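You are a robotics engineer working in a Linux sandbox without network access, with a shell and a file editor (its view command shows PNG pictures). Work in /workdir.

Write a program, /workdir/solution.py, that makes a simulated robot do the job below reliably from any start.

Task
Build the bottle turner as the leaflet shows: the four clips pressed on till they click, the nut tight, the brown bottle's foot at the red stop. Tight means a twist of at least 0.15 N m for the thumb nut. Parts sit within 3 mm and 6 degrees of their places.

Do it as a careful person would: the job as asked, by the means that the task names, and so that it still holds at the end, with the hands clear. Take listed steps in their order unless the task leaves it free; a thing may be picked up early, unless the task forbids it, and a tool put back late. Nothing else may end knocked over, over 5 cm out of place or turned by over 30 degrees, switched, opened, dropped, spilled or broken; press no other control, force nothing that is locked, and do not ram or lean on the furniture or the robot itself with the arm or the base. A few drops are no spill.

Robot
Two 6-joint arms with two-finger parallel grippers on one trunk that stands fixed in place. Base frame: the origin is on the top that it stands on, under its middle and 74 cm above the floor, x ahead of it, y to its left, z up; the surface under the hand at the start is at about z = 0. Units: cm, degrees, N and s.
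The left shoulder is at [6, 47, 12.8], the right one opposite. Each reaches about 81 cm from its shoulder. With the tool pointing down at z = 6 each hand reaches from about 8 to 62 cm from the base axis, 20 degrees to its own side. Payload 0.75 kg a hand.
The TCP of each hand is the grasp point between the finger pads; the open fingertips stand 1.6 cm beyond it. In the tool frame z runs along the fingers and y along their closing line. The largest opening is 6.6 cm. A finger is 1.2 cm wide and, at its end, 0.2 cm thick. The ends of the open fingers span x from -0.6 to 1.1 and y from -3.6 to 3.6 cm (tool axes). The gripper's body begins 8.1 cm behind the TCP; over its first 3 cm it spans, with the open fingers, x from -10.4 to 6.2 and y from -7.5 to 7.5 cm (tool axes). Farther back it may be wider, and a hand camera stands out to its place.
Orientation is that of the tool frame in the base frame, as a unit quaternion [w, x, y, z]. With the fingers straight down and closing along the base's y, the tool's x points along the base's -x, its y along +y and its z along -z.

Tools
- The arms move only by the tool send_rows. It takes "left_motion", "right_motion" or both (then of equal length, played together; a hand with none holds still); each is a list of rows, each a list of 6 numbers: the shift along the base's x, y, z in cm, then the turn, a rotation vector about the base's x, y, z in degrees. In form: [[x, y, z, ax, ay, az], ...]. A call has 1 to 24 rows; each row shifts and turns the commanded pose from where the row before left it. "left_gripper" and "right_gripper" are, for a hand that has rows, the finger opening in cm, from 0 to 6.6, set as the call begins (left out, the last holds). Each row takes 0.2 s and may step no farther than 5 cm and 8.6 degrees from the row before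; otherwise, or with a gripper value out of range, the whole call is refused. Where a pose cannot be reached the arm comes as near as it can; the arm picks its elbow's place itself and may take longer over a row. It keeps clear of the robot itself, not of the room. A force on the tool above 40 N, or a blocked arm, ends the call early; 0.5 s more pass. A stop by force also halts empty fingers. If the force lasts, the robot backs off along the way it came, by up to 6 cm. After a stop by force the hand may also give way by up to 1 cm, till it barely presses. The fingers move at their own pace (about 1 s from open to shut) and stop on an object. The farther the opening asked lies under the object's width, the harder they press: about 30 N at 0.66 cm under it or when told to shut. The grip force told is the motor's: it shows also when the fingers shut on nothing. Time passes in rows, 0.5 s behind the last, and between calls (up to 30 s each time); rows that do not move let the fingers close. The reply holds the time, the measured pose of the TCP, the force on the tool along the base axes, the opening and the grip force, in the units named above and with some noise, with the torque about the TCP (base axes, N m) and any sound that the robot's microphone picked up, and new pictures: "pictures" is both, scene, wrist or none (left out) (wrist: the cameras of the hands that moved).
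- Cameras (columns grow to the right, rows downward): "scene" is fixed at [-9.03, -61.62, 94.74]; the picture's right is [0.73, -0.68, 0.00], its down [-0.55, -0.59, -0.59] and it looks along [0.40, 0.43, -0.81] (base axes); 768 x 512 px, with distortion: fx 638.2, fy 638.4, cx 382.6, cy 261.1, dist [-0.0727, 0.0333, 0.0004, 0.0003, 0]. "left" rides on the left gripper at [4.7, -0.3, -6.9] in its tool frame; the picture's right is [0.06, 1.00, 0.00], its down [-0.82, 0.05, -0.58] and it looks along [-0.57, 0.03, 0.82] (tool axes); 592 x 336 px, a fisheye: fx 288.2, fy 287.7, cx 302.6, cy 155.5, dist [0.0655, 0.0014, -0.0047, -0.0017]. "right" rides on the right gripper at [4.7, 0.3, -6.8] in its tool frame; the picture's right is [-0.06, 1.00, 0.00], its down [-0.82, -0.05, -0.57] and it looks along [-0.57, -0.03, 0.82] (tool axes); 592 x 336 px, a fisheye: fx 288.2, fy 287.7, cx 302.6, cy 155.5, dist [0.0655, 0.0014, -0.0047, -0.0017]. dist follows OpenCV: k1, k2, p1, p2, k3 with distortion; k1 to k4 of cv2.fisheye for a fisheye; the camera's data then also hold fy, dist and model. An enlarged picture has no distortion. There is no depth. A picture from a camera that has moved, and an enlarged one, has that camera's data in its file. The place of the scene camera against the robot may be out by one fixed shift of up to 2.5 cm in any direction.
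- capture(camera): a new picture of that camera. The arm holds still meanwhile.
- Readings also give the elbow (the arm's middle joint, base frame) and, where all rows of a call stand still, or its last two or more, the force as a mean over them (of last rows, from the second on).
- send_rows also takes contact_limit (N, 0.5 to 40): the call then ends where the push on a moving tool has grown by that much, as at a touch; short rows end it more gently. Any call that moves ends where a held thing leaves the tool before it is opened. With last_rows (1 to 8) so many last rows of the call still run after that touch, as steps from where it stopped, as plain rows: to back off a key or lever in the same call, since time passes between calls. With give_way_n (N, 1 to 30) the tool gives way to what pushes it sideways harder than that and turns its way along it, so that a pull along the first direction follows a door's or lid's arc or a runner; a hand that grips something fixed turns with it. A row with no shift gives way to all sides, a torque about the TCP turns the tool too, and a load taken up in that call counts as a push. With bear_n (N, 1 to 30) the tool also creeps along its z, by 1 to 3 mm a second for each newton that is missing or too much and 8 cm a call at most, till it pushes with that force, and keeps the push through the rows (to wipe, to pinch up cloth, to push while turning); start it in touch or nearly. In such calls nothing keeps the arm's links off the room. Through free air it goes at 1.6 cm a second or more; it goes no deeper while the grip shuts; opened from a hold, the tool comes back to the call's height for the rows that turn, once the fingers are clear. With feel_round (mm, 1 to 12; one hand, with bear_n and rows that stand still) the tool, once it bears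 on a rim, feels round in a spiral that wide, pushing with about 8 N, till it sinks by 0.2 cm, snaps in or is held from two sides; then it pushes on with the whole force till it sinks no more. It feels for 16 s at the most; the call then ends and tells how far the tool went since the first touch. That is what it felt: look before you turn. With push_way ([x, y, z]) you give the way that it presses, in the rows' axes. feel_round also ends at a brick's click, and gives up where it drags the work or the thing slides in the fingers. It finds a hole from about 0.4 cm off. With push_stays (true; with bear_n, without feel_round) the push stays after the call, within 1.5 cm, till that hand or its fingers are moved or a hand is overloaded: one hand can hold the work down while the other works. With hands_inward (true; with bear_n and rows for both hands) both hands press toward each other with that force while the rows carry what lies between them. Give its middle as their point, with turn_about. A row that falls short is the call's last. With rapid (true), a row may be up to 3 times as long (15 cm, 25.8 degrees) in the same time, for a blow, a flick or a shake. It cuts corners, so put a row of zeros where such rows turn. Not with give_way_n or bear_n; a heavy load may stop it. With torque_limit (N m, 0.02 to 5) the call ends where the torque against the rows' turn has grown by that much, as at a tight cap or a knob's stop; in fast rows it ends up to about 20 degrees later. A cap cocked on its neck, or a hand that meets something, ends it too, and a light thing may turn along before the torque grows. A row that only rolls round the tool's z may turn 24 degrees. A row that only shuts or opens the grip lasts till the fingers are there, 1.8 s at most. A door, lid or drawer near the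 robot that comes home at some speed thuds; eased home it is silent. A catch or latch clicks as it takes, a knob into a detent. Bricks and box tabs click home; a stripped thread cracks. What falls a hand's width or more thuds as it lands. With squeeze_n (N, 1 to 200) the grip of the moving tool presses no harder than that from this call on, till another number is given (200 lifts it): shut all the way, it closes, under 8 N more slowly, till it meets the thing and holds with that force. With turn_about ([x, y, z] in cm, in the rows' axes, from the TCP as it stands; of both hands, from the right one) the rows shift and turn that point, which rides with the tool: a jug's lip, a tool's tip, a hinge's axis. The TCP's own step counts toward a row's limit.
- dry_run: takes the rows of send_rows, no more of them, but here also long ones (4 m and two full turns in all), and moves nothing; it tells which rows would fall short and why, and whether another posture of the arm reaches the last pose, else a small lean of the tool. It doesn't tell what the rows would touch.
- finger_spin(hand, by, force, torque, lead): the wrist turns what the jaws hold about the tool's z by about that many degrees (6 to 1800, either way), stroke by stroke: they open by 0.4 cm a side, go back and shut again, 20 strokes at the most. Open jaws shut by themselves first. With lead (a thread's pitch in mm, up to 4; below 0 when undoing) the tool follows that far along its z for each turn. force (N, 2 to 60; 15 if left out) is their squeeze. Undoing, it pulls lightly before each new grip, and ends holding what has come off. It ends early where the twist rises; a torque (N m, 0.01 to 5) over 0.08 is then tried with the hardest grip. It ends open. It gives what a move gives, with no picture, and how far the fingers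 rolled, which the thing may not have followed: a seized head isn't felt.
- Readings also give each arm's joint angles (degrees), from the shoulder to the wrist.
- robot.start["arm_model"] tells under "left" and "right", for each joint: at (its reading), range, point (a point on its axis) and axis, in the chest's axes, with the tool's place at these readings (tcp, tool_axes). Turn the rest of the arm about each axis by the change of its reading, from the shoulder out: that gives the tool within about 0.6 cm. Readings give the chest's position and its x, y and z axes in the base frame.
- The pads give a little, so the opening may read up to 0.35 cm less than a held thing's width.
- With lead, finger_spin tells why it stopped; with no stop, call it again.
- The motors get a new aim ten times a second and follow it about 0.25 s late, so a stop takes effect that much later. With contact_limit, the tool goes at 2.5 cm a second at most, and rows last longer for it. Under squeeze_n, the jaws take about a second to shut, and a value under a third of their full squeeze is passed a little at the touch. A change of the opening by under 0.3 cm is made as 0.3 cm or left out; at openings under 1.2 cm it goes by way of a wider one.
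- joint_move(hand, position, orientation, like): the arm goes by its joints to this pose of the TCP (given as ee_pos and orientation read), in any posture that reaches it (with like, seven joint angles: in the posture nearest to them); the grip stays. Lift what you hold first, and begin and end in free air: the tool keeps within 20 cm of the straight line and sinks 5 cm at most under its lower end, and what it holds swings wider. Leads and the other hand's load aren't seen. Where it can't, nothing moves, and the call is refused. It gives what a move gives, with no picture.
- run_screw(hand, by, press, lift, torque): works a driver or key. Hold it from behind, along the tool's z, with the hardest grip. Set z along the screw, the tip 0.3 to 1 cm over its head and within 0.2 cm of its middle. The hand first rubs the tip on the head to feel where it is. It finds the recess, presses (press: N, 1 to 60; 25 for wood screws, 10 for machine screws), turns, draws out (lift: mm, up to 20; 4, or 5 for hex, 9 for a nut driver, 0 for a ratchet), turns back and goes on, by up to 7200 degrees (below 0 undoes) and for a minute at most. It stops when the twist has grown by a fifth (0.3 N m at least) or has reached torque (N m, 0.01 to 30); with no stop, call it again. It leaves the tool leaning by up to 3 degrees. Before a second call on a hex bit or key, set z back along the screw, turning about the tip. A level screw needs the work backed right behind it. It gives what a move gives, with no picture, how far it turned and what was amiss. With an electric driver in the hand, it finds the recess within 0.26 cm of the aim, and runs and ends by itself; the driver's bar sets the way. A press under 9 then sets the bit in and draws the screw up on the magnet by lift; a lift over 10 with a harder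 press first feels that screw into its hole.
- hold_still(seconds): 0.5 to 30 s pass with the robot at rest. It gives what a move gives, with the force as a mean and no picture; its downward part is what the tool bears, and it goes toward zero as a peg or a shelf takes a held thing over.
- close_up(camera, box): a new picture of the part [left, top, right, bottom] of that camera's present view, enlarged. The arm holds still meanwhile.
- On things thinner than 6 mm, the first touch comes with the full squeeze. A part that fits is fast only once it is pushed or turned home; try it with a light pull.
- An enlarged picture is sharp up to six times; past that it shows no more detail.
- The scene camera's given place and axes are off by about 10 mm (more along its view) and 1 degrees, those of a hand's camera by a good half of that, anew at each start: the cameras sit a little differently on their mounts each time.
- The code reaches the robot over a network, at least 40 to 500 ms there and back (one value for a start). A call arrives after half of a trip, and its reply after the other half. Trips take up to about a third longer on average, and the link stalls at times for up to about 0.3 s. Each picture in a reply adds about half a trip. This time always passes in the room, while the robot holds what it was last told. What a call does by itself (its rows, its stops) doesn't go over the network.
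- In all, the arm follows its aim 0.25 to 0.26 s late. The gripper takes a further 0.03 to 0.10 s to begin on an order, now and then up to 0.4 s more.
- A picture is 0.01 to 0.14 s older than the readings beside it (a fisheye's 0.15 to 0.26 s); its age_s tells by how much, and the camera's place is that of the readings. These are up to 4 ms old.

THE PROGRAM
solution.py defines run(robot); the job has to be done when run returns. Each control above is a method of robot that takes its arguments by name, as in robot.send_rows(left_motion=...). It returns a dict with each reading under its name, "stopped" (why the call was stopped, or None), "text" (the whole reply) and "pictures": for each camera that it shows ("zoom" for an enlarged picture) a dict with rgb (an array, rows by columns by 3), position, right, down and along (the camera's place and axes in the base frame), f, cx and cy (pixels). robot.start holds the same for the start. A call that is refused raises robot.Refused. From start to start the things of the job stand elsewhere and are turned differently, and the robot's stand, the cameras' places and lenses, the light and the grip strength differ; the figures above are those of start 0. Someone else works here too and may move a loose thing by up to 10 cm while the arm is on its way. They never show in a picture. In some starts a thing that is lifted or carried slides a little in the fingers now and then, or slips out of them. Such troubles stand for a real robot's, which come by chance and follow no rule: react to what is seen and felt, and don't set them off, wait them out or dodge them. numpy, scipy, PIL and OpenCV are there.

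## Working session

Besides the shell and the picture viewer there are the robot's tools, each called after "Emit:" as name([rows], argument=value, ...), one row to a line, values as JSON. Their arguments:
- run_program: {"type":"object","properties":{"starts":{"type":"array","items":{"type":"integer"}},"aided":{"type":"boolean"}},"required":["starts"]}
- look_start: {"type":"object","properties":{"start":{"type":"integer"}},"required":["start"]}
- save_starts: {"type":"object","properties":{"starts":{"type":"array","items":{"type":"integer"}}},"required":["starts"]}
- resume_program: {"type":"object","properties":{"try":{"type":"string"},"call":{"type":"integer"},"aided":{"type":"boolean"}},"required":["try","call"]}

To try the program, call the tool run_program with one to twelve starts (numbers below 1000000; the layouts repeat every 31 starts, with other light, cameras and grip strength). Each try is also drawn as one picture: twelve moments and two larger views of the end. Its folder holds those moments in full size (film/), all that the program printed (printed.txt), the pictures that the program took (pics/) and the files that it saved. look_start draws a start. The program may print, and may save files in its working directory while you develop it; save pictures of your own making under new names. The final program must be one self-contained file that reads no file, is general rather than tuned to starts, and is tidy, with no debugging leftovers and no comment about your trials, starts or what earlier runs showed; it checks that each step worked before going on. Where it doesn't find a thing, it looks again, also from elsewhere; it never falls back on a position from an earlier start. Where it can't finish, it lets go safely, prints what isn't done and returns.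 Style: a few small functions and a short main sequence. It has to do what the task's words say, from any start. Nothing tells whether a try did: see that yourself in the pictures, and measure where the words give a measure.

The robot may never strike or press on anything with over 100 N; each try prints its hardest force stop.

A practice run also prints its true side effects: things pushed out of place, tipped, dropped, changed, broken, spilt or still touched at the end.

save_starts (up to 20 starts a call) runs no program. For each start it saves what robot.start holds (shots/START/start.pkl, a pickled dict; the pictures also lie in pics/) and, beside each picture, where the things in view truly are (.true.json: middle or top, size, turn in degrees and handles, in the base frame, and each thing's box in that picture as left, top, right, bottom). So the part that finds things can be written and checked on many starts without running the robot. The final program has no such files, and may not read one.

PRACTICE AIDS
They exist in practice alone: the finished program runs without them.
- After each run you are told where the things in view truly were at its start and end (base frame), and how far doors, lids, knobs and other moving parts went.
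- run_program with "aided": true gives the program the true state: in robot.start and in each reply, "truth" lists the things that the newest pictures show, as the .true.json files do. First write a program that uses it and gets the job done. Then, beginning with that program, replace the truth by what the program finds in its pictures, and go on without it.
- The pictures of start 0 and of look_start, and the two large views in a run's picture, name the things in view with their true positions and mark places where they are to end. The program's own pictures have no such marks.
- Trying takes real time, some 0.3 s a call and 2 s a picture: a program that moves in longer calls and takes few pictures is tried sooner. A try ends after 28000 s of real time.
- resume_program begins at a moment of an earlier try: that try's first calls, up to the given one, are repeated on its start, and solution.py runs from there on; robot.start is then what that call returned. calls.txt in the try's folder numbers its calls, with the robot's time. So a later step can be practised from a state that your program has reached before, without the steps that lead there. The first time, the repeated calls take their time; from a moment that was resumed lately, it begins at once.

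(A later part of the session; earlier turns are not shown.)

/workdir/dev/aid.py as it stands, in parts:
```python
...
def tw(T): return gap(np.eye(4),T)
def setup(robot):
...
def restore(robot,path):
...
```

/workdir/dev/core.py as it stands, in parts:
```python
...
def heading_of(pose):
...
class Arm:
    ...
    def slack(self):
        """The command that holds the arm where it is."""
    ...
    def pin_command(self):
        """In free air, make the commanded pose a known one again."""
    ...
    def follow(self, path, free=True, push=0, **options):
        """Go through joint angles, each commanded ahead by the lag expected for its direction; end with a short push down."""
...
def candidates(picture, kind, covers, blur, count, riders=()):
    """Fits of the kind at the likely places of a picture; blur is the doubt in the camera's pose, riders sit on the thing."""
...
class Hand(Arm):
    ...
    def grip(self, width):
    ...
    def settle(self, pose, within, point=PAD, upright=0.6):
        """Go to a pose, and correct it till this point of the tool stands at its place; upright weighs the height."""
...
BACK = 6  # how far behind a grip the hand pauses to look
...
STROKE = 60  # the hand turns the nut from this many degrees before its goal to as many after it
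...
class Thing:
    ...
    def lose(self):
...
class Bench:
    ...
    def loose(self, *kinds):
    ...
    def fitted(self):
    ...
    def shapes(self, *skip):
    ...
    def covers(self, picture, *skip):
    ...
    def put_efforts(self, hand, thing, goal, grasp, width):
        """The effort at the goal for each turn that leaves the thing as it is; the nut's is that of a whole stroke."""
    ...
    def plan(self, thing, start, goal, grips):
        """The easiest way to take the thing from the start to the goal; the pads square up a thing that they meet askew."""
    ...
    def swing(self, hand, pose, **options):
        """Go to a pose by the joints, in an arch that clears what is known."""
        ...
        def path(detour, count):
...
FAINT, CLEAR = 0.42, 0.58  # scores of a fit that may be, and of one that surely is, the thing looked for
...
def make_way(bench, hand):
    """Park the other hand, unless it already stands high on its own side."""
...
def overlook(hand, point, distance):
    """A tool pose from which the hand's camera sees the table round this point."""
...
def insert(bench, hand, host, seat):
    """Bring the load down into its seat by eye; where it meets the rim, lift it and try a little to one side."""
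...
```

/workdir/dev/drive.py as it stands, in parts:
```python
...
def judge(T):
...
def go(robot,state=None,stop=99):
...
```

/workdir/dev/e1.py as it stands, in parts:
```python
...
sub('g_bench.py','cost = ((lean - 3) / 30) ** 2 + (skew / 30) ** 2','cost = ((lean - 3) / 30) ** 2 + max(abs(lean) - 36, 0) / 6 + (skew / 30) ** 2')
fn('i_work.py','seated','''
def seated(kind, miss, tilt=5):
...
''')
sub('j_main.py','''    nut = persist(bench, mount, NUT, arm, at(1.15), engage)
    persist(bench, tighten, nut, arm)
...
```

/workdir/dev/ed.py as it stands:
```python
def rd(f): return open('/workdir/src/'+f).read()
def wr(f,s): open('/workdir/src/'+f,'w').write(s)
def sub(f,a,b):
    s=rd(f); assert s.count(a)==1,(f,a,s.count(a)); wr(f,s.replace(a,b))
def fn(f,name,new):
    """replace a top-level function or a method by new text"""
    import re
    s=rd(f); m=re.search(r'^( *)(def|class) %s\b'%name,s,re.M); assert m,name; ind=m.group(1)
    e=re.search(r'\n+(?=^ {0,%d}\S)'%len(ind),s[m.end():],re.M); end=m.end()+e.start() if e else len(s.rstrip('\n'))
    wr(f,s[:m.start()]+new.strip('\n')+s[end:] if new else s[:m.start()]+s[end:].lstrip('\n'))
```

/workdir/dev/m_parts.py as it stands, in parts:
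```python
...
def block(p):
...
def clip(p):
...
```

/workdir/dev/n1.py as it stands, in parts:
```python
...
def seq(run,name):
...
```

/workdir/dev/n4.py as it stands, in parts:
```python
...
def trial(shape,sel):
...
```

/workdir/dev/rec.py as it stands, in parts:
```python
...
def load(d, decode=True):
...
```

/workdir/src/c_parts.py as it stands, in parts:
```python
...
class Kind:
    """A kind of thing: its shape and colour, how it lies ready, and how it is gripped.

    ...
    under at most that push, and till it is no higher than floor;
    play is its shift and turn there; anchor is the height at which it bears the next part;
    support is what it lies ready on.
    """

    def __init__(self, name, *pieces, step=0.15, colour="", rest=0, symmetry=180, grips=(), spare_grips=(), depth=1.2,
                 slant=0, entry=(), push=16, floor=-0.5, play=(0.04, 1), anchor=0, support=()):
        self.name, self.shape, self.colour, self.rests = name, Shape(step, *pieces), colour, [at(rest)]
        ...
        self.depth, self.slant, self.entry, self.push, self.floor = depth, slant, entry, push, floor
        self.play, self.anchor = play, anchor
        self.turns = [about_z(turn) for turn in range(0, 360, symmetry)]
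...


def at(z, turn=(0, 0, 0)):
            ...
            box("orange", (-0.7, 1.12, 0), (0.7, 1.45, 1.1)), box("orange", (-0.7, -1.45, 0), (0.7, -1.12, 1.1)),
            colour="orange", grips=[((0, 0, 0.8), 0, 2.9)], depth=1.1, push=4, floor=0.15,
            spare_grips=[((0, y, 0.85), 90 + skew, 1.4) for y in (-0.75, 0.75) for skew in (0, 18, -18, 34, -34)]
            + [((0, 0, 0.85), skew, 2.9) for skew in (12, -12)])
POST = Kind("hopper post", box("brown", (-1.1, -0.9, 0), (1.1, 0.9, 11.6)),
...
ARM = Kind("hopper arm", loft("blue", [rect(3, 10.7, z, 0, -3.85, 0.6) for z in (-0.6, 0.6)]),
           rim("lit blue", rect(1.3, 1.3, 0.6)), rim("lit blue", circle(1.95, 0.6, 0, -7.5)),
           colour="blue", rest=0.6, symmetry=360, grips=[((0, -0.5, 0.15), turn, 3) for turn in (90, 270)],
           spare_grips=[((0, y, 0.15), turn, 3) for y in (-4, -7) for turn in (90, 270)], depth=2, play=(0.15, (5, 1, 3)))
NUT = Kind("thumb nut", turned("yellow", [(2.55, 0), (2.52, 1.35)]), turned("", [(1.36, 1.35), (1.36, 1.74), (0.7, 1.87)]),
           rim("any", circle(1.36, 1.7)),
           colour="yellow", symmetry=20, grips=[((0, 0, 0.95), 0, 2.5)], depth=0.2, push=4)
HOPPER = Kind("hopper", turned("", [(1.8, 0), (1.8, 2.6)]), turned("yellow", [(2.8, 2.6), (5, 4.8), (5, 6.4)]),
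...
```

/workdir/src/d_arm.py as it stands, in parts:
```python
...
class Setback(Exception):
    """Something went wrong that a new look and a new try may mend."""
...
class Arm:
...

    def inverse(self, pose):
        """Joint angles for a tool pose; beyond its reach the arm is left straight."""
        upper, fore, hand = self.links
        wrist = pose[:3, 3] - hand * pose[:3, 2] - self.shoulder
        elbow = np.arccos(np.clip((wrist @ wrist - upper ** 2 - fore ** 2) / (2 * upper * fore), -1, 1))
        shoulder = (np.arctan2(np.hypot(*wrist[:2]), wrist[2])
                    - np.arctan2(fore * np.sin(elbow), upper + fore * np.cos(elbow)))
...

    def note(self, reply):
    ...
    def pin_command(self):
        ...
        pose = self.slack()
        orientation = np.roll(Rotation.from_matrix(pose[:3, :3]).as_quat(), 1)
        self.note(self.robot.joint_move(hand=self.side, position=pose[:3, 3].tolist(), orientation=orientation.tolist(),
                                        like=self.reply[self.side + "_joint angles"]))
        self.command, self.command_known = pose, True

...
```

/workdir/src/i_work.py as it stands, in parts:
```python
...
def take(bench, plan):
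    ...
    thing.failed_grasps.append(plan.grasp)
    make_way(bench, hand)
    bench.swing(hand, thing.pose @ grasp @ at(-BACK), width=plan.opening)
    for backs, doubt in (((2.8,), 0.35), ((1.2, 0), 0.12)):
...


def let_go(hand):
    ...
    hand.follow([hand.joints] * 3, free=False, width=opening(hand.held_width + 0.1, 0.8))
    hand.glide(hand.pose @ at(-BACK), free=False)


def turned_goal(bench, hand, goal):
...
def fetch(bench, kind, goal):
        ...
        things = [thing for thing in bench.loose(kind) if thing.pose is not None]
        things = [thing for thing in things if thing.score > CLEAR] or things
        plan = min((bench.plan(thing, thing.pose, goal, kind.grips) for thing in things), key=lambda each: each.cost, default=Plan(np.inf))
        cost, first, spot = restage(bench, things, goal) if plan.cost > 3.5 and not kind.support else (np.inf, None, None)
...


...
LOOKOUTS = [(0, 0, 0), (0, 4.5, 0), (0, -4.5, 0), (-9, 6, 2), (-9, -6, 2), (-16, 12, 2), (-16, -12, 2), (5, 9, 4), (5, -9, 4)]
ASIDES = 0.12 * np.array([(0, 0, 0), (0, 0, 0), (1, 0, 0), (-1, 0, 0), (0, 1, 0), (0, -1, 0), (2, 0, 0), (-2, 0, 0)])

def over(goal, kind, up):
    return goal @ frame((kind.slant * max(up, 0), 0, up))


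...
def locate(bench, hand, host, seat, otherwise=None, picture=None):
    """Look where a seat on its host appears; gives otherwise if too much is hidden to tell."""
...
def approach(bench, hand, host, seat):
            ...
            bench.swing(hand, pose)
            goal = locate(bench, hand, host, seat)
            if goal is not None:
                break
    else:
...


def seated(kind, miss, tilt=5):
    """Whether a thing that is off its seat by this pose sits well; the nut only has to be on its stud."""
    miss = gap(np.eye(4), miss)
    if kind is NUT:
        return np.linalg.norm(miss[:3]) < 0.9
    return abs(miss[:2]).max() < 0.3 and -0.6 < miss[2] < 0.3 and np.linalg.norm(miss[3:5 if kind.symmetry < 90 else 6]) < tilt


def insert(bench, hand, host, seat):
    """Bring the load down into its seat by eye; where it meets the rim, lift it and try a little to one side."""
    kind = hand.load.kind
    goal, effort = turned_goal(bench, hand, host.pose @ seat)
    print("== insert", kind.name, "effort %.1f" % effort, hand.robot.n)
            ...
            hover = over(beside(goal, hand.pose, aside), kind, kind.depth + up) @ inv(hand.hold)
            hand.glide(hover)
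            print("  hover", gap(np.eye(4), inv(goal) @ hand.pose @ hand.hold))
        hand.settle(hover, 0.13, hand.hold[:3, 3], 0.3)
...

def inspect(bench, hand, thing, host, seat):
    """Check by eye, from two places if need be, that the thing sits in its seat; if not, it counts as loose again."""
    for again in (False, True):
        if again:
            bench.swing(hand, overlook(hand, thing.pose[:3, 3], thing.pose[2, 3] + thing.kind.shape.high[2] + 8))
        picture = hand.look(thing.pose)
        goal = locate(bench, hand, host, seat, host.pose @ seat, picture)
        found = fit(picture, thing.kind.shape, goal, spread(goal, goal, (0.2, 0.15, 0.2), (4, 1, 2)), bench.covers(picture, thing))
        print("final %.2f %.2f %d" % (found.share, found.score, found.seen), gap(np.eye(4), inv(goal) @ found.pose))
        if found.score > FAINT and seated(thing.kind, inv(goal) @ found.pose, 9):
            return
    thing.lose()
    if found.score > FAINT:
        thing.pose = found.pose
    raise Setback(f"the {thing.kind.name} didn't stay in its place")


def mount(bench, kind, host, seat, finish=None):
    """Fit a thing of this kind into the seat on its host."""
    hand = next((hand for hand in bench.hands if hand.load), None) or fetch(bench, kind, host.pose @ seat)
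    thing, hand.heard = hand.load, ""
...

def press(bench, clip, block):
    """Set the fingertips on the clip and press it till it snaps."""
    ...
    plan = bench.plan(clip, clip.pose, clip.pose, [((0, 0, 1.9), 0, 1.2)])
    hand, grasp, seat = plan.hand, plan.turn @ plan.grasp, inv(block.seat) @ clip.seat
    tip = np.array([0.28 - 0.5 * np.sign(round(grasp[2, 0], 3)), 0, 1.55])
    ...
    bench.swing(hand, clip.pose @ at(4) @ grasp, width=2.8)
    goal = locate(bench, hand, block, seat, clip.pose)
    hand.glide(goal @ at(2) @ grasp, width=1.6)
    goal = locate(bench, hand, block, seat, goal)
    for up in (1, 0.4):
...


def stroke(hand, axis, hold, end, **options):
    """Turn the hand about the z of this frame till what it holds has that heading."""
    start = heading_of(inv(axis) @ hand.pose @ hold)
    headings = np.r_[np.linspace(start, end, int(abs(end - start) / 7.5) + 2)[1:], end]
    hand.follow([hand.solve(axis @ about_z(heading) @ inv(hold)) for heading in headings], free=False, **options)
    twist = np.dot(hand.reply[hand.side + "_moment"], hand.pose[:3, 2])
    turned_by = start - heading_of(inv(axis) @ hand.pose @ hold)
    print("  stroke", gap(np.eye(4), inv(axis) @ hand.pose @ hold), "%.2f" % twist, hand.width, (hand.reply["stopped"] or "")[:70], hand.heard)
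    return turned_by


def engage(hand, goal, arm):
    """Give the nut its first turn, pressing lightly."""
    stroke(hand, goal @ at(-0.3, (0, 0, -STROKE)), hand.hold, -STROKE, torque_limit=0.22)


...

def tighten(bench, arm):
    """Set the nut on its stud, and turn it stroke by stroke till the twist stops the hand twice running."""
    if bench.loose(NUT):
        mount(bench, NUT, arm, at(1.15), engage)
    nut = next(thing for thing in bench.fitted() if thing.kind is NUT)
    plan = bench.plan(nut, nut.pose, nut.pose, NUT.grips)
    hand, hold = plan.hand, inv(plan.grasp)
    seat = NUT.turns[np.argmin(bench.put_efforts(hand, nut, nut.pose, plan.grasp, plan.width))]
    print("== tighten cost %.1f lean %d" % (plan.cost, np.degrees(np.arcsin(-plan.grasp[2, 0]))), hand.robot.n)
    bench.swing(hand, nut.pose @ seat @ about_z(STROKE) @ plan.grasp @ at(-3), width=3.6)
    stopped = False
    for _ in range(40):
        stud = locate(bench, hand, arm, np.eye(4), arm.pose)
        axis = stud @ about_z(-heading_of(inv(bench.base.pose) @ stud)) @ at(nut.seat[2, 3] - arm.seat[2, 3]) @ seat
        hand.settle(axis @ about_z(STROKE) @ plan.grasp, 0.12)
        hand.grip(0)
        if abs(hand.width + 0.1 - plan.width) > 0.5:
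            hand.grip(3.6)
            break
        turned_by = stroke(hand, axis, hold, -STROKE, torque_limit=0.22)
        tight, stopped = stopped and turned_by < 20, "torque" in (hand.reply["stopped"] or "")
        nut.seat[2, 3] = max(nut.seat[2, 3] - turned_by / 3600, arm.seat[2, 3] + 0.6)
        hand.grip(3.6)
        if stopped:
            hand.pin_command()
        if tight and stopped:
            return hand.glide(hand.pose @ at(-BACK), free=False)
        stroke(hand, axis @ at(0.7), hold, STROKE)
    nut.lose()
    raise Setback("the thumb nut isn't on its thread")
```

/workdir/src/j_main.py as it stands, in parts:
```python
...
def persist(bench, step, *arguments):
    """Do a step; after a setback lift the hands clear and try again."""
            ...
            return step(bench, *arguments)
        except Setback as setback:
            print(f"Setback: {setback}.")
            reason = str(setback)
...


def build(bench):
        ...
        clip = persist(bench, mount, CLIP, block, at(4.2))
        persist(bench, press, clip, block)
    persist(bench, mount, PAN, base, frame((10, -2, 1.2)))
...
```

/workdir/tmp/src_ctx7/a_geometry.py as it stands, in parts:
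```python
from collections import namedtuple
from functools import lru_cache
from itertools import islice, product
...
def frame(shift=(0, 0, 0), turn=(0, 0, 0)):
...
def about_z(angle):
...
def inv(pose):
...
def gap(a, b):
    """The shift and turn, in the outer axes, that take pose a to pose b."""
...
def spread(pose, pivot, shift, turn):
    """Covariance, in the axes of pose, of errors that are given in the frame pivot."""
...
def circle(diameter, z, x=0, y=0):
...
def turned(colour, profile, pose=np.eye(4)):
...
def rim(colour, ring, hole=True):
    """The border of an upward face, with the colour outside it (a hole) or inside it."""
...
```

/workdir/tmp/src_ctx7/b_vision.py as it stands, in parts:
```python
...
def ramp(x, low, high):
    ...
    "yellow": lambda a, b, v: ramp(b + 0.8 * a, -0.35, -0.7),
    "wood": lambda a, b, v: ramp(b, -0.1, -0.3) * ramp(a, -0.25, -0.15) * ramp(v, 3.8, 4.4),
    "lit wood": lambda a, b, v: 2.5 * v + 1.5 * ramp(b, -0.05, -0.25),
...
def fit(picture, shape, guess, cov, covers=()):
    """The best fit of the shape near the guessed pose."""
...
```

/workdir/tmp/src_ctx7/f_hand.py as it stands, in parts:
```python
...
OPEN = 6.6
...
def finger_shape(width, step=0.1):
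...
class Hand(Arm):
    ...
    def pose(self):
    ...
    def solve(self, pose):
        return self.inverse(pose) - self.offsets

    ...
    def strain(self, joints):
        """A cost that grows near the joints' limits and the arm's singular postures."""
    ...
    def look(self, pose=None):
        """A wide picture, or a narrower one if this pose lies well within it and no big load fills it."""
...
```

View /workdir/tmp/m.png

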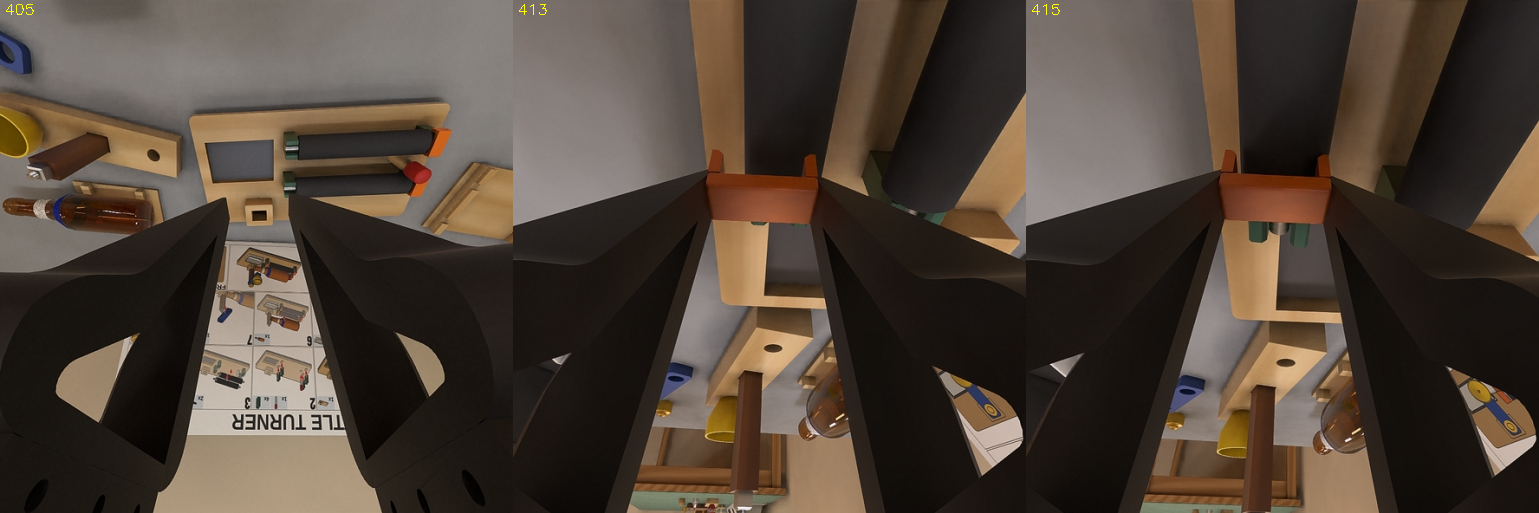

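```bash
cd /workdir; cp -r src tmp/src_ctx8; cat > dev/e20.py <<'E'
from ed import *
sub('b_vision.py','''    "wood": lambda''','''    "lit yellow": lambda a, b, v: ramp(b, -0.15, -0.55),
    "wood": lambda''')
sub('c_parts.py','''NUT = Kind("thumb nut", turned("yellow", [(2.55, 0), (2.52, 1.35)]), turned("", [(1.36, 1.35), (1.36, 1.74), (0.7, 1.87)]),
           rim("any", circle(1.36, 1.7)),
           colour="yellow", symmetry=20, grips=[((0, 0, 0.95), 0, 2.5)], depth=0.2, push=4)''',
'''NUT = Kind("thumb nut", turned("lit yellow", [(2.58, 0), (2.53, 1.33)]),
           turned("lit yellow", [(1.06, 1.53), (1.32, 1.68), (0.99, 1.83), (0.4, 1.9)]),
           colour="yellow", symmetry=20, grips=[((0, 0, 0.95), 0, 2.5)], depth=0.2, push=4, leeway=0.45)''')
sub('c_parts.py','''    play is its shift and turn there; anchor is the height at which it bears the next part;
''','''    play is its shift and turn there, and leeway how far off it may seem;
    anchor is the height at which it bears the next part;
''')
sub('c_parts.py','play=(0.04, 1), anchor=0,','play=(0.04, 1), leeway=0.3, anchor=0,')
sub('c_parts.py','self.play, self.anchor = play, anchor','self.play, self.leeway, self.anchor = play, leeway, anchor')
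sub('c_parts.py','''depth=1.1, push=4, floor=0.15,
''','''depth=1.1, push=4, floor=0.15,
            play=((0.25, 0.08, 0.1), 2), leeway=0.65, anchor=1.4,
''')
# arm
sub('d_arm.py','''    def inverse(self, pose):
        """Joint angles for a tool pose; beyond its reach the arm is left straight."""''','''    def inverse(self, pose, straightest=0):
        """Joint angles for a tool pose; beyond its reach the elbow is left at its straightest."""''')
sub('d_arm.py','(2 * upper * fore), -1, 1))','(2 * upper * fore),\n                                  -1, np.cos(np.radians(straightest))))')
sub('d_arm.py','''        self.note(self.robot.joint_move(hand=self.side, position=pose[:3, 3].tolist(), orientation=orientation.tolist(),
                                        like=self.reply[self.side + "_joint angles"]))
        self.command, self.command_known = pose, True''','''        with suppress(self.robot.Refused):
            self.note(self.robot.joint_move(hand=self.side, position=pose[:3, 3].tolist(), orientation=orientation.tolist(),
                                            like=self.reply[self.side + "_joint angles"]))
            self.command, self.command_known = pose, True''')
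sub('a_geometry.py','from functools','from contextlib import suppress\nfrom functools')
sub('f_hand.py','return self.inverse(pose) - self.offsets','return self.inverse(pose, 13) - self.offsets')
# work
sub('i_work.py','''        things = [thing for thing in things if thing.score > CLEAR] or things
''','''        things = ([thing for thing in things if np.linalg.norm(gap(thing.pose, goal)[:3]) < 3]
                  or [thing for thing in things if thing.score > CLEAR] or things)
''')
fn('i_work.py','seated','''
def seated(kind, miss, tilt=5):
    """Whether a thing that is off its seat by this pose sits well."""
    miss = gap(np.eye(4), miss)
    return (abs(miss[:2]).max() < kind.leeway and -0.6 < miss[2] < (0.5 if kind is NUT else 0.3)
            and np.linalg.norm(miss[3:5 if kind.symmetry < 90 else 6]) < tilt)


def check_reach(hand, pose):
    if hand.strain(hand.solve(pose)) == np.inf:
        raise Setback(f"the {hand.load.kind.name} can't be brought to its place as it is held")
''')
sub('i_work.py','''            goal = locate(bench, hand, host, seat)
            if goal is not None:''','''            goal = locate(bench, hand, host, seat)
            check_reach(hand, over(host.pose @ seat, kind, kind.depth + 2) @ inv(hand.hold))
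            if goal is not None:''')
sub('i_work.py','''            hand.glide(hover)
''','''            check_reach(hand, hover)
            hand.glide(hover)
''')
fn('i_work.py','inspect','''
def inspect(bench, hand, thing, host, seat):
    """Check by eye, from two places if need be, that the thing sits in its seat; if not, it counts as loose again."""
    for again in (False, True):
        if again:
            bench.swing(hand, overlook(hand, thing.pose[:3, 3], thing.pose[2, 3] + thing.kind.shape.high[2] + 8))
        picture = hand.look(thing.pose)
        goal = locate(bench, hand, host, seat, host.pose @ seat, picture)
        found, askew = (fit(picture, thing.kind.shape, goal, spread(goal, goal, *doubts), bench.covers(picture, thing))
                        for doubts in [((0.2, 0.15, 0.2), (4, 1, 2)), ((0.6, 0.6, 0.3), 12)])
        print("final %.2f %.2f %d" % (found.share, found.score, found.seen), gap(np.eye(4), inv(goal) @ found.pose), "%.2f" % askew.score, gap(np.eye(4), inv(goal) @ askew.pose) if askew.score > found.score + 0.03 else "")
        if askew.score > found.score + 0.08:
            found = askew
        if found.score > FAINT and seated(thing.kind, inv(goal) @ found.pose, 9):
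            return
    thing.lose()
    if found.score > FAINT:
        thing.pose = found.pose
    raise Setback(f"the {thing.kind.name} didn't stay in its place")
''')
sub('i_work.py','def press(bench, clip, block):','def press(bench, clip):')
sub('i_work.py','hand, grasp, seat = plan.hand, plan.turn @ plan.grasp, inv(block.seat) @ clip.seat','hand, grasp = plan.hand, plan.turn @ plan.grasp')
sub('i_work.py','goal = locate(bench, hand, block, seat, clip.pose)','goal = locate(bench, hand, clip, np.eye(4), clip.pose)')
sub('i_work.py','goal = locate(bench, hand, block, seat, goal)','goal = locate(bench, hand, clip, np.eye(4), goal)')
sub('j_main.py','persist(bench, press, clip, block)','persist(bench, press, clip)')
sub('i_work.py','''    bench.swing(hand, nut.pose @ seat @ about_z(STROKE)''','''    make_way(bench, hand)
    bench.swing(hand, nut.pose @ seat @ about_z(STROKE)''')
sub('i_work.py','''        if tight and stopped:
''','''        if tight and stopped and nut.seat[2, 3] < arm.seat[2, 3] + 0.7:
''')
sub('i_work.py','''    nut.lose()
    raise Setback("the thumb nut isn't on its thread")''','''    hand.glide(hand.pose @ at(-BACK), free=False)
    inspect(bench, hand, nut, arm, inv(arm.seat) @ nut.seat)
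    raise Setback("the thumb nut isn't tight")''')
sub('j_main.py','except Setback as setback:\n            print(f"Setback','except (Setback, bench.hands[0].robot.Refused) as setback:\n            print(f"Setback')
E
cd dev; python3 e20.py; cd ..; python3 build.py; cat dev/rec.py; cat > dev/n8.py <<'E'
"""nut detection in the survey pictures, old against new edge colour; and the askew nut"""
from n1 import *
OLD=Kind("thumb nut", turned("yellow", [(2.55, 0), (2.52, 1.35)]), turned("", [(1.36, 1.35), (1.36, 1.74), (0.7, 1.87)]),rim("any", circle(1.36, 1.7)),colour="yellow", symmetry=20)
for run in sorted(os.path.basename(r) for r in glob.glob('../runs/038_*')):
    sts=sorted(glob.glob('../runs/%s/state_*.pkl'%run),key=os.path.getmtime); bench,_=restore(None,sts[2]); n2=int(sts[2].split('_')[-1][:-4])
    true=bench.loose(NUT)[0].pose[:2,3]; row=[]
    for P in [P for P in seq(run,'thumb nut') if P.n<=n2]:
        h=bench.hands[P.side!='left']; cov=[(finger_shape(OPEN),P.pose@inv(h.mount))]+bench.shapes(*bench.loose(NUT))
        for K in (OLD,NUT):
            F=[(f.score*min(1,.35+f.whole),np.linalg.norm(f.pose[:2,3]-true)<1.5) for f in candidates(P,K,cov,.5,3)]
            row.append('%d/%d'%(100*max([s for s,t in F if t],default=0),100*max([s for s,t in F if not t],default=0)))
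        row.append('|')
    print(run,' '.join(row))
for run,ns in (('038_start79',(673,677)),('036_start25',(667,670))):
    for P in seq(run,'thumb nut'):
        if P.force<10 and P.fits[0][1][2,3]>10 and ns[0]-4<=P.n<=ns[1]:
            g=P.fits[0][1]; goal=frame(g[:3,3]-[.3,0,-.3]); 
            for d in [((0.2, 0.15, 0.2), (4, 1, 2)), ((0.6, 0.6, 0.3), 12)]:
                f=fit(P,NUT.shape,goal,spread(goal,goal,*d)); print(run,P.n,'%.2f'%f.score,tw(f.pose))
E
cd dev; time python3 n8.py
```

```text
import pickle, time, numpy as np
class Rec:
    """Records every call and reply into log.pkl."""
    def __init__(s, robot):
        s.r=robot; s.start=robot.start; s.Refused=robot.Refused; s.n=0; s.f=open('log.pkl','wb'); s.dump('start',{},robot.start,0)
    def dump(s,name,kw,rep,dt):
        import cv2
        rep=dict(rep); pics={}
        for c,p in (rep.get('pictures') or {}).items():
            q=dict(p); q['rgb']=cv2.imencode('.png',np.ascontiguousarray(p['rgb']),[cv2.IMWRITE_PNG_COMPRESSION,1])[1]; pics[c]=q
        rep['pictures']=pics
        pickle.dump((s.n,name,kw,rep,dt),s.f); s.f.flush()
    def __getattr__(s,name):
        def call(**kw):
            t=time.time(); rep=getattr(s.r,name)(**kw); s.n+=1; s.dump(name,kw,rep,time.time()-t); return rep
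        return call
def load(d, decode=True):
    import cv2
    out=[]
    with open(d+'/log.pkl','rb') as f:
        while True:
            try: e=pickle.load(f)
            except Exception: break
            if decode:
                for p in e[3]['pictures'].values(): p['rgb']=cv2.imdecode(p['rgb'],1)
            out.append(e)
    return out
038_start62 0/0 0/0 | 69/0 67/0 | 0/16 0/23 |
038_start70 0/0 0/0 | 73/0 70/0 |
038_start72 0/0 0/0 | 61/0 58/0 | 0/10 0/31 | 78/48 72/49 |
038_start74 0/0 0/0 | 61/0 62/0 |
038_start76 0/0 0/0 | 82/0 78/0 |
038_start77 0/37 0/39 | 84/61 76/57 |
038_start79 0/0 0/0 | 60/0 57/0 | 0/0 0/0 | 0/11 0/17 |
038_start80 0/0 0/0 | 63/0 60/0 | 69/0 66/0 |
038_start82 0/0 0/0 | 59/0 57/0 |
038_start84 0/0 0/0 | 59/9 57/10 |
038_start86 0/0 0/0 | 82/0 75/0 |
038_start88 0/0 0/0 | 70/0 65/0 | 0/0 0/0 |
038_start79 673 0.38 [39.04 -0.29 13.8   3.69  1.92  0.03]
038_start79 673 0.47 [38.88 -0.27 13.89  2.26  7.9   2.96]
038_start79 677 0.40 [38.01  0.15 14.11 -2.74 -0.18  0.13]
038_start79 677 0.73 [ 38.35   0.22  14.16   4.26 -23.24  -2.76]
036_start25 667 0.42 [43.15  2.3  14.57 -0.09 -0.61  0.07]
036_start25 667 0.62 [ 43.15   2.32  14.59   1.47 -18.75  -0.14]
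036_start25 670 0.45 [43.02  2.28 14.38 -2.15 -0.07  0.05]
036_start25 670 0.65 [ 43.2    2.32  14.3   -3.66 -20.31   7.57]
real	0m19.645s
user	0m17.716s
sys	0m1.928s
```

```bash
cd /workdir/dev; python3 - <<'E'
from ed import *
sub('c_parts.py','(1.32, 1.68), (0.99, 1.83), (0.4, 1.9)','(1.32, 1.68), (0.96, 1.82), (0.4, 1.9)')
E
cd ..; python3 build.py; cd dev; python3 n8.py | head -12; python3 - <<'E'
from n4 import *
R=trial(NUT.shape,D); sp=np.ptp(R[:,:,0],axis=1); print('spread mean %.3f p90 %.3f max %.2f; score %.2f min %.2f; bias %.2f'%(sp.mean(),np.percentile(sp,90),sp.max(),R[:,:,1].mean(),R[:,:,1].min(),R[:,1,0].mean()))
E
cat > ../solution.py <<'E'
import sys; sys.path.insert(0,'/workdir/dev')
from drive import *
def run(robot):
    robot=setup(robot); bench,done=restore(robot,'/workdir/runs/038_start79/state_643.pkl'); robot.n=672
    r=robot.hold_still(seconds=.5)
    for h in bench.hands: h.note(r); h.command=h.slack()
    arm=[t for t in bench.things if t.kind is ARM][0]; nut=bench.loose(NUT)[0]
    nut.seat=nut.stance=arm.seat@at(1.15); nut.pose=bench.base.pose@nut.seat
    try: inspect(bench,bench.hands[1],nut,arm,at(1.15))
    except Setback as e: print(e)
    persist(bench,tighten,arm)
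    judge(robot.capture(camera='scene')['truth'])
E
```

```text
038_start62 0/0 0/0 | 69/0 68/0 | 0/16 0/25 |
038_start70 0/0 0/0 | 73/0 73/0 |
038_start72 0/0 0/0 | 61/0 59/0 | 0/10 0/33 | 78/48 75/49 |
038_start74 0/0 0/0 | 61/0 62/0 |
038_start76 0/0 0/0 | 82/0 81/0 |
038_start77 0/37 0/41 | 84/61 80/59 |
038_start79 0/0 0/0 | 60/0 57/0 | 0/0 0/0 | 0/11 0/16 |
038_start80 0/0 0/0 | 63/0 61/0 | 69/0 67/0 |
038_start82 0/0 0/0 | 59/0 59/0 |
038_start84 0/0 0/0 | 59/9 58/9 |
038_start86 0/0 0/0 | 82/0 78/0 |
038_start88 0/0 0/0 | 70/0 68/0 | 0/0 0/0 |
spread mean 0.031 p90 0.059 max 0.24; score 0.75 min 0.57; bias -0.01
```

Emit:
resume_program(try="038_start79", call=672, aided=true)

```text
start 79: the program ran to its end; ended at 1477 s after 272 calls; force stops 0; side effects: none; picture: runs/040_start79/film.png
truly, at the start (base frame, cm): turner base middle [33.5, 7.7, 2.3], turned -90.0 degrees; bearing block middle [32.1, 50.1, 2.5], turned -121.0 degrees; bearing block middle [32.8, 42.5, 2.5], turned -119.0 degrees; bearing block middle [30.3, 33.4, 2.5], turned -75.0 degrees; bearing block middle [28.4, 28.5, 2.5], turned -60.0 degrees; roller middle [42.2, 39.3, 2.3], turned -83.0 degrees; roller middle [48.5, 40.1, 2.3], turned -83.0 degrees; small brown bottle middle [48.2, -34.1, 3.7], turned -70.0 degrees; stop peg middle [35.6, -23.3, 4.7], turned 79.0 degrees; hopper post middle [34.4, -29.8, 7.2], turned -101.0 degrees; hopper arm middle [18.3, -32.1, 0.6], turned -175.0 degrees; sand hopper middle [32.9, -37.5, 3.7], turned 79.0 degrees; catch pan middle [13.9, -9.8, 1.5], turned -113.0 degrees; bearing clip middle [31.0, 36.9, 0.7], turned -97.0 degrees; bearing clip middle [19.0, 39.1, 0.7], turned -120.0 degrees; bearing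 clip middle [18.4, 27.1, 0.7], turned -89.0 degrees
truly, at the end (base frame, cm): turner base middle [33.5, 7.7, 2.3], turned -90.0 degrees; bearing block middle [29.0, 21.1, 3.7], turned -91.0 degrees; bearing block middle [34.3, 21.1, 3.7], turned -90.0 degrees; bearing block middle [28.8, 4.4, 3.7], turned -91.0 degrees; bearing block middle [34.2, 4.3, 3.8], turned -90.0 degrees; roller middle [34.3, 12.6, 5.4], turned -90.0 degrees; roller middle [28.8, 12.6, 5.4], turned -91.0 degrees; small brown bottle middle [31.5, 7.9, 8.6], turned -90.0 degrees; stop peg middle [31.6, 18.8, 5.4], turned 170.0 degrees; hopper post middle [38.9, -0.1, 7.9], turned -89.0 degrees; hopper arm middle [35.1, -0.2, 13.4], turned -90.0 degrees; sand hopper middle [32.9, -37.5, 3.7], turned 79.0 degrees; catch pan middle [31.4, -2.2, 2.7], turned -91.0 degrees; bearing clip middle [28.6, 4.4, 6.0], turned -91.0 degrees; bearing clip middle [34.3, 4.3, 6.1], turned 90.0 degrees; bearing clip middle [29.0, 21.1, 6.0], turned -92.0 degrees
```

```bash
cd /workdir; grep -v "^base\|^host\|settle\|hover" runs/040_start79/out.txt | sed -E 's/ +/ /g; s/\[ /[/g; s/\b0\././g' | cut -c1-170 | awk '/stroke/{n++; if(n>3&&n<28)next} 1'
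```

```text
final .60 .43 189 [.31 -.39 -.64 -7.77 1.01 -.27] .46 [.51 -.4 -.65 -7.8 -1.9 -5.25]
final .98 .66 149 [.2 -.74 -.26 20.22 .58 .29] .79 [.14 -.69 -.27 23.13 2.96 2.87]
the thumb nut didn't stay in its place
== take thumb nut left cost 1.4 lean 29 2.5 4.1 [38.31 .15 14.22] 1020.5 678
see .98 .77 175 [.45 .05 .21 .01 -.29 .33]
see .78 .64 261 [.02 -.04 .07 -.09 -.18 -.3 ]
grip 2.31 [.03 .08 .07 .07 .1 -.27]
== insert thumb nut effort .2 690
held .71 .71 197 [.01 -.06 -.1 -.26 -1.15 .18] 
held .74 .74 281 [-.01 .01 .03 -.22 .11 .23] 
held .79 .78 277 [.01 -. -. -.16 .24 .14] 
 sink 0 [-.03 .01 .3 .12 .16 .27] [4.3, -9.9, -1.1] 
 sink 0 [-.02 .05 .05 .16 .27 .16] [9.7, -18.7, 4.7] 
 sink 0 [-.03 .06 .04 .12 .16 .26] [8.1, -18.4, 5.2] 
 sink 4 [-.05 .16 .03 -.09 -.07 .1 ] [7.4, -16.6, 6.2] 
held .74 .74 279 [-.01 -. -.01 .05 -1.26 -.19] 
in [-.04 .01 .05 -.42 -1.19 -.02]
 stroke [.11 -.17 .48 .38 -.58 -59.94] .11 2.31 
final .98 .76 240 [.03 .01 -.04 .32 -.07 .24] .76 
== tighten cost 1.2 lean 29 708
 stroke [.12 -.37 .14 -.31 -.41 -60.28] -.04 2.38 
 stroke [.01 -.03 -.11 .06 .07 59.88] .05 3.57 
 stroke [-. -.46 -.03 -.71 -.4 -60.14] -.07 2.38 
 stroke [-.06 .04 -.17 .08 .06 59.92] .01 3.6 
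 stroke [-. -.11 .04 .3 -.26 -60.26] .01 2.41 
 stroke [-.14 -.05 -.13 .21 .04 59.95] .00 3.6 
 stroke [.17 -.11 -.09 -.7 -.54 -33.31] -.06 2.35 stopped in row 14 (left hand): the torque grew by the amount asked; th 
 stroke [.02 .2 -.17 .32 .38 60.03] .01 3.6 
 stroke [.06 .16 .37 -.51 -.52 35.6 ] .10 2.35 stopped in row 5 (left hand): the torque grew by the amount asked; the 
 stroke [.01 .02 -.08 .22 -.03 59.94] .04 3.6 
final .82 .71 249 [-.01 -.08 .14 .87 .05 -.6 ] .73 
Setback: the thumb nut isn't tight.
== tighten cost 1.8 lean 29 849
 stroke [-.08 -.01 .38 -.64 -.58 33.53] .02 2.31 stopped in row 5 (left hand): the torque grew by the amount asked; the 
 stroke [-.14 .14 .16 .25 .24 59.85] .02 3.6 
 stroke [-.1 -. .31 -.17 -.35 31.62] .10 2.35 stopped in row 6 (left hand): the torque grew by the amount asked; the 
 stroke [-.07 -.02 -.01 .38 -.09 59.96] .06 3.6 
 stroke [-.07 .15 .36 -.76 -.61 26.36] -.00 2.35 stopped in row 7 (left hand): the torque grew by the amount asked; the 
 stroke [-.01 -. .01 .12 .25 60.01] -.00 3.64 
 stroke [-.18 .01 .37 -.68 -.51 25.13] .05 2.38 stopped in row 7 (left hand): the torque grew by the amount asked; the 
 stroke [-.11 .01 -.09 -.19 .17 59.86] .03 3.54 
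 stroke [-.05 .06 .22 -.53 -.29 29.04] -.04 2.35 stopped in row 7 (left hand): the torque grew by the amount asked; the 
 stroke [-.04 .03 -.19 .02 -.01 59.9 ] .02 3.64 
 stroke [-.2 .07 .12 -.98 -.41 26.49] -.04 2.38 stopped in row 7 (left hand): the torque grew by the amount asked; the 
 stroke [-.11 .06 -.01 -.29 .03 59.69] .01 3.64 
 stroke [-.03 .19 .1 -.76 -.12 24.46] .01 2.38 stopped in row 7 (left hand): the torque grew by the amount asked; the 
 stroke [.03 -.01 .05 .32 -.03 60. ] .04 3.57 
 stroke [.05 .15 .28 -.88 -.31 23.77] .04 2.35 stopped in row 7 (left hand): the torque grew by the amount asked; the 
 stroke [-.07 .04 -.14 -.01 .1 59.89] .02 3.64 
 stroke [.02 -. .07 -.59 .18 -59.16] -.28 2.41 
 stroke [-.06 -.1 .11 .15 .2 59.95] -.02 3.6 
 stroke [-.12 .32 .45 -.48 -.6 56.24] .05 2.31 stopped in row 3 (left hand): the torque grew by the amount asked; the 
 stroke [-.02 .2 -.03 -.02 .09 59.89] .04 3.6 
 stroke [. .21 .49 -.78 -.51 57.13] .10 2.38 stopped in row 3 (left hand): the torque grew by the amount asked; the 
JUDGE(mm) 15 bloc -0,1,0 y-1 t0; bloc 0,2,0 y0 t1; bloc -1,-1,0 y-1 t3; bloc 0,1,1 y0 t4; roll 1,2,0 y0 t5; roll 1,-1,0 y-1 t10; bott -2,0,-1 y0 t1; peg -1,1,0 t0; post 0
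```

```bash
cd /workdir/dev; cat > e21.py <<'E'
from ed import *
fn('i_work.py','stroke','''
def stroke(hand, axis, hold, end, **options):
    """Turn the hand about the z of this frame till what it holds has that heading; gives how far it went."""
    start = heading_of(inv(axis) @ hand.pose @ hold)
    headings = np.r_[np.linspace(start, end, int(abs(end - start) / 7.5) + 2)[1:], end]
    hand.follow([hand.solve(axis @ about_z(heading) @ inv(hold)) for heading in headings], free=False, **options)
    print("  stroke", gap(np.eye(4), inv(axis) @ hand.pose @ hold), "%.2f" % np.dot(hand.reply[hand.side + "_moment"], hand.pose[:3, 2]), hand.width, (hand.reply["stopped"] or "")[:70], hand.heard)
    return start - heading_of(inv(axis) @ hand.pose @ hold)
''')
fn('i_work.py','tighten','''
def tighten(bench, arm):
    """Set the nut on its stud, and turn it stroke by stroke till it is down and resists firmly twice running."""
    if bench.loose(NUT):
        mount(bench, NUT, arm, at(1.15), engage)
    nut = next(thing for thing in bench.fitted() if thing.kind is NUT)
    plan = bench.plan(nut, nut.pose, nut.pose, NUT.grips)
    hand, hold, twists, firm = plan.hand, inv(plan.grasp), [], 0
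    seat = NUT.turns[np.argmin(bench.put_efforts(hand, nut, nut.pose, plan.grasp, plan.width))]
    print("== tighten cost %.1f lean %d" % (plan.cost, np.degrees(np.arcsin(-plan.grasp[2, 0]))), hand.robot.n)
    make_way(bench, hand)
    bench.swing(hand, nut.pose @ seat @ about_z(STROKE) @ plan.grasp @ at(-3), width=3.6)
    for _ in range(28):
        stud = locate(bench, hand, arm, np.eye(4), arm.pose)
        axis = stud @ about_z(-heading_of(inv(bench.base.pose) @ stud)) @ at(nut.seat[2, 3] - arm.seat[2, 3]) @ seat
        hand.settle(axis @ about_z(STROKE) @ plan.grasp, 0.12)
        hand.grip(0)
        if abs(hand.width + 0.1 - plan.width) > 0.5:
            hand.grip(3.6)
            break
        sunk = stroke(hand, axis, hold, -STROKE, torque_limit=TWIST) / 360 * PITCH
        nut.seat[2, 3] = max(nut.seat[2, 3] - sunk, arm.seat[2, 3] + 0.6)
        twists.append(-np.dot(hand.reply[hand.side + "_moment"], hand.pose[:3, 2]))
        stopped = "torque" in (hand.reply["stopped"] or "")
        firm = firm + 1 if stopped or twists[-1] > np.median(twists[:9]) + 0.17 else 0
        hand.grip(3.6)
        if stopped:
            hand.pin_command()
        if firm > 1 and nut.seat[2, 3] < arm.seat[2, 3] + 0.68:
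            return hand.glide(hand.pose @ at(-BACK), free=False)
        stroke(hand, axis @ at(0.7), hold, STROKE)
    hand.glide(hand.pose @ at(-BACK), free=False)
    inspect(bench, hand, nut, arm, inv(arm.seat) @ nut.seat)
    raise Setback("the thumb nut isn't tight")
''')
sub('i_work.py','-STROKE, torque_limit=0.22)','-STROKE, torque_limit=TWIST)')
sub('i_work.py','''(2, 0, 0), (-2, 0, 0)])
''','''(2, 0, 0), (-2, 0, 0)])
TWIST = 0.22  # N m at which a stroke on the nut ends
PITCH = 0.1

''')
E
python3 e21.py; cd ..; python3 build.py; grep SAVED runs/038_start76/out.txt | tail -3;  grep SAVED runs/038_start80/out.txt | tail -2; cat > solution.py <<'E'
import sys; sys.path.insert(0,'/workdir/dev')
from drive import go
def run(robot): go(robot,'038_start76/state_321.pkl',stop=17)
E
```

```text
== SAVED 279 9 mount 461.9 380.6
== SAVED 306 10 press 499.3 380.6
== SAVED 321 11 mount 527.5 380.6
== SAVED 589 20 mount 905.6 1099.3
== SAVED 646 21 tighten 905.6 1207.7
```

Emit:
resume_program(try="038_start76", call=321, aided=true)

```text
start 76: the program ran to its end; ended at 748 s after 142 calls; force stops 0; side effects: none; picture: runs/041_start76/film.png
truly, at the start (base frame, cm): turner base middle [34.2, 4.1, 2.3], turned -115.0 degrees; bearing block middle [18.6, 44.2, 2.5], turned -96.0 degrees; bearing block middle [22.2, 36.6, 2.5], turned -90.0 degrees; bearing block middle [30.3, 36.4, 2.5], turned -59.0 degrees; bearing block middle [31.6, 30.6, 2.5], turned -86.0 degrees; roller middle [39.5, 37.8, 2.3], turned -77.0 degrees; roller middle [45.7, 39.3, 2.3], turned -77.0 degrees; small brown bottle middle [54.2, -32.6, 3.7], turned -92.0 degrees; stop peg middle [35.8, -26.8, 4.7], turned 92.0 degrees; hopper post middle [36.0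, -33.5, 7.2], turned -88.0 degrees; hopper arm middle [24.3, -27.5, 0.6], turned 150.0 degrees; sand hopper middle [36.2, -41.3, 3.7], turned 92.0 degrees; catch pan middle [14.9, -13.4, 1.5], turned -77.0 degrees; bearing clip middle [24.6, 49.5, 0.7], turned -84.0 degrees; bearing clip middle [25.5, 43.6, 0.7], turned -82.0 degrees; bearing clip middle [33.9, 24.7, 0.7], turned -92.0 degrees
truly, at the end (base frame, cm): turner base middle [34.2, 4.1, 2.3], turned -115.0 degrees; bearing block middle [35.6, 18.2, 3.7], turned -115.0 degrees; bearing block middle [28.5, 2.9, 3.7], turned -114.0 degrees; bearing block middle [40.4, 16.0, 3.7], turned -115.0 degrees; bearing block middle [33.2, 0.7, 3.7], turned -115.0 degrees; roller middle [36.8, 8.4, 5.4], turned -115.0 degrees; roller middle [32.0, 10.4, 5.4], turned -115.0 degrees; small brown bottle middle [54.2, -32.6, 3.7], turned -92.0 degrees; stop peg middle [37.0, 14.9, 5.4], turned 179.0 degrees; hopper post middle [36.0, -33.5, 7.2], turned -88.0 degrees; hopper arm middle [24.3, -27.5, 0.6], turned 150.0 degrees; sand hopper middle [36.2, -41.3, 3.7], turned 92.0 degrees; catch pan middle [14.9, -13.4, 1.5], turned -77.0 degrees; bearing clip middle [33.2, 0.7, 6.0], turned -115.0 degrees; bearing clip middle [28.5, 2.9, 6.0], turned -114.0 degrees; bearing clip middle [40.4, 16.0, 6.0], turned -115.0 degrees
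```

```bash
cd /workdir; grep -E "^==|^final|^in |Setback|touch|snap|JUDGE|^host" runs/041_start76/out.txt | grep -v SAVED | awk '/== press/{p=1} /== take/{p=0} p||!/^host/' | sed -E 's/ +/ /g; s/\[ /[/g; s/\b0\././g' | cut -c1-170; cat > solution.py <<'E'
import sys; sys.path.insert(0,'/workdir/dev')
from drive import go
def run(robot): go(robot)
E
```

```text
== take clip left cost 2.1 lean 12 2.9 4.5 [33.96 24.6 . ] 527.5 321
== insert clip effort 1.7 330
in [-.03 -.01 .09 -.33 -.4 .41]
final .72 .60 241 [-.16 -.01 .01 -.86 -.27 -.14] .60 
== press left cost 2.1 lean 18 348
host .60 .52 296 .03 [. -.03 .01 -.1 -1.92 .08]
host .57 .54 316 .03 [.02 -.03 -.06 .15 1.47 .41]
 touch [.11 .04 .13 .39 -.35 -.05]
 press 32 [-.03 .03 -.18] [.81 -.07 -.43] [-11.3, 8.5, 14.9] heard: snap
== take clip left cost 1.3 lean 0 2.9 4.5 [25.56 43.48 . ] 587.8 363
== insert clip effort .8 372
in [-.07 -.17 -.06 -.23 -.31 -.07]
final 1.00 .74 187 [-. -.01 -.13 .46 -.39 .04] .72 
== press right cost .9 lean 6 391
host .99 .70 235 .02 [-.07 -.02 -.03 .38 1.73 .36]
host .98 .66 272 .02 [-.08 -.02 -.02 .19 2.36 .33]
 touch [-.06 -.01 .09 .05 .16 .21]
 press 27 [-.14 -.26 -.15] [-.67 .37 .1 ] [3.2, 7.2, 9.9] heard: snap
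== take clip left cost 2.4 lean 12 2.9 4.5 [24.63 49.32 . ] 634.4 408
== insert clip effort 1.0 421
in [. -.06 .02 -.16 -.75 -.1 ]
final .95 .71 200 [.05 -.08 -.14 -.06 -.32 .39] .71 
== press right cost .9 lean 6 440
host .98 .69 266 .02 [-.03 -.06 .04 .71 1.83 .21]
host .98 .66 268 .02 [-.05 -.06 -.01 .33 2.47 .12]
 touch [.05 -.01 .12 -.04 .01 .1 ]
 press 27 [.01 .04 -.18] [-1.04 .95 .19] [-7.4, -12.7, 13.0] heard: snap
JUDGE(mm) 15 bloc 0,-1,0 y0 t0; bloc 1,-1,0 y1 t0; bloc -0,-0,0 y0 t0; bloc 1,-1,0 y0 t0; roll 0,-1,0 y0 t11; roll 2,-1,0 y0 t11; bott 249,356,-50 y23 t0 !!; peg 0,-0,0 t
```

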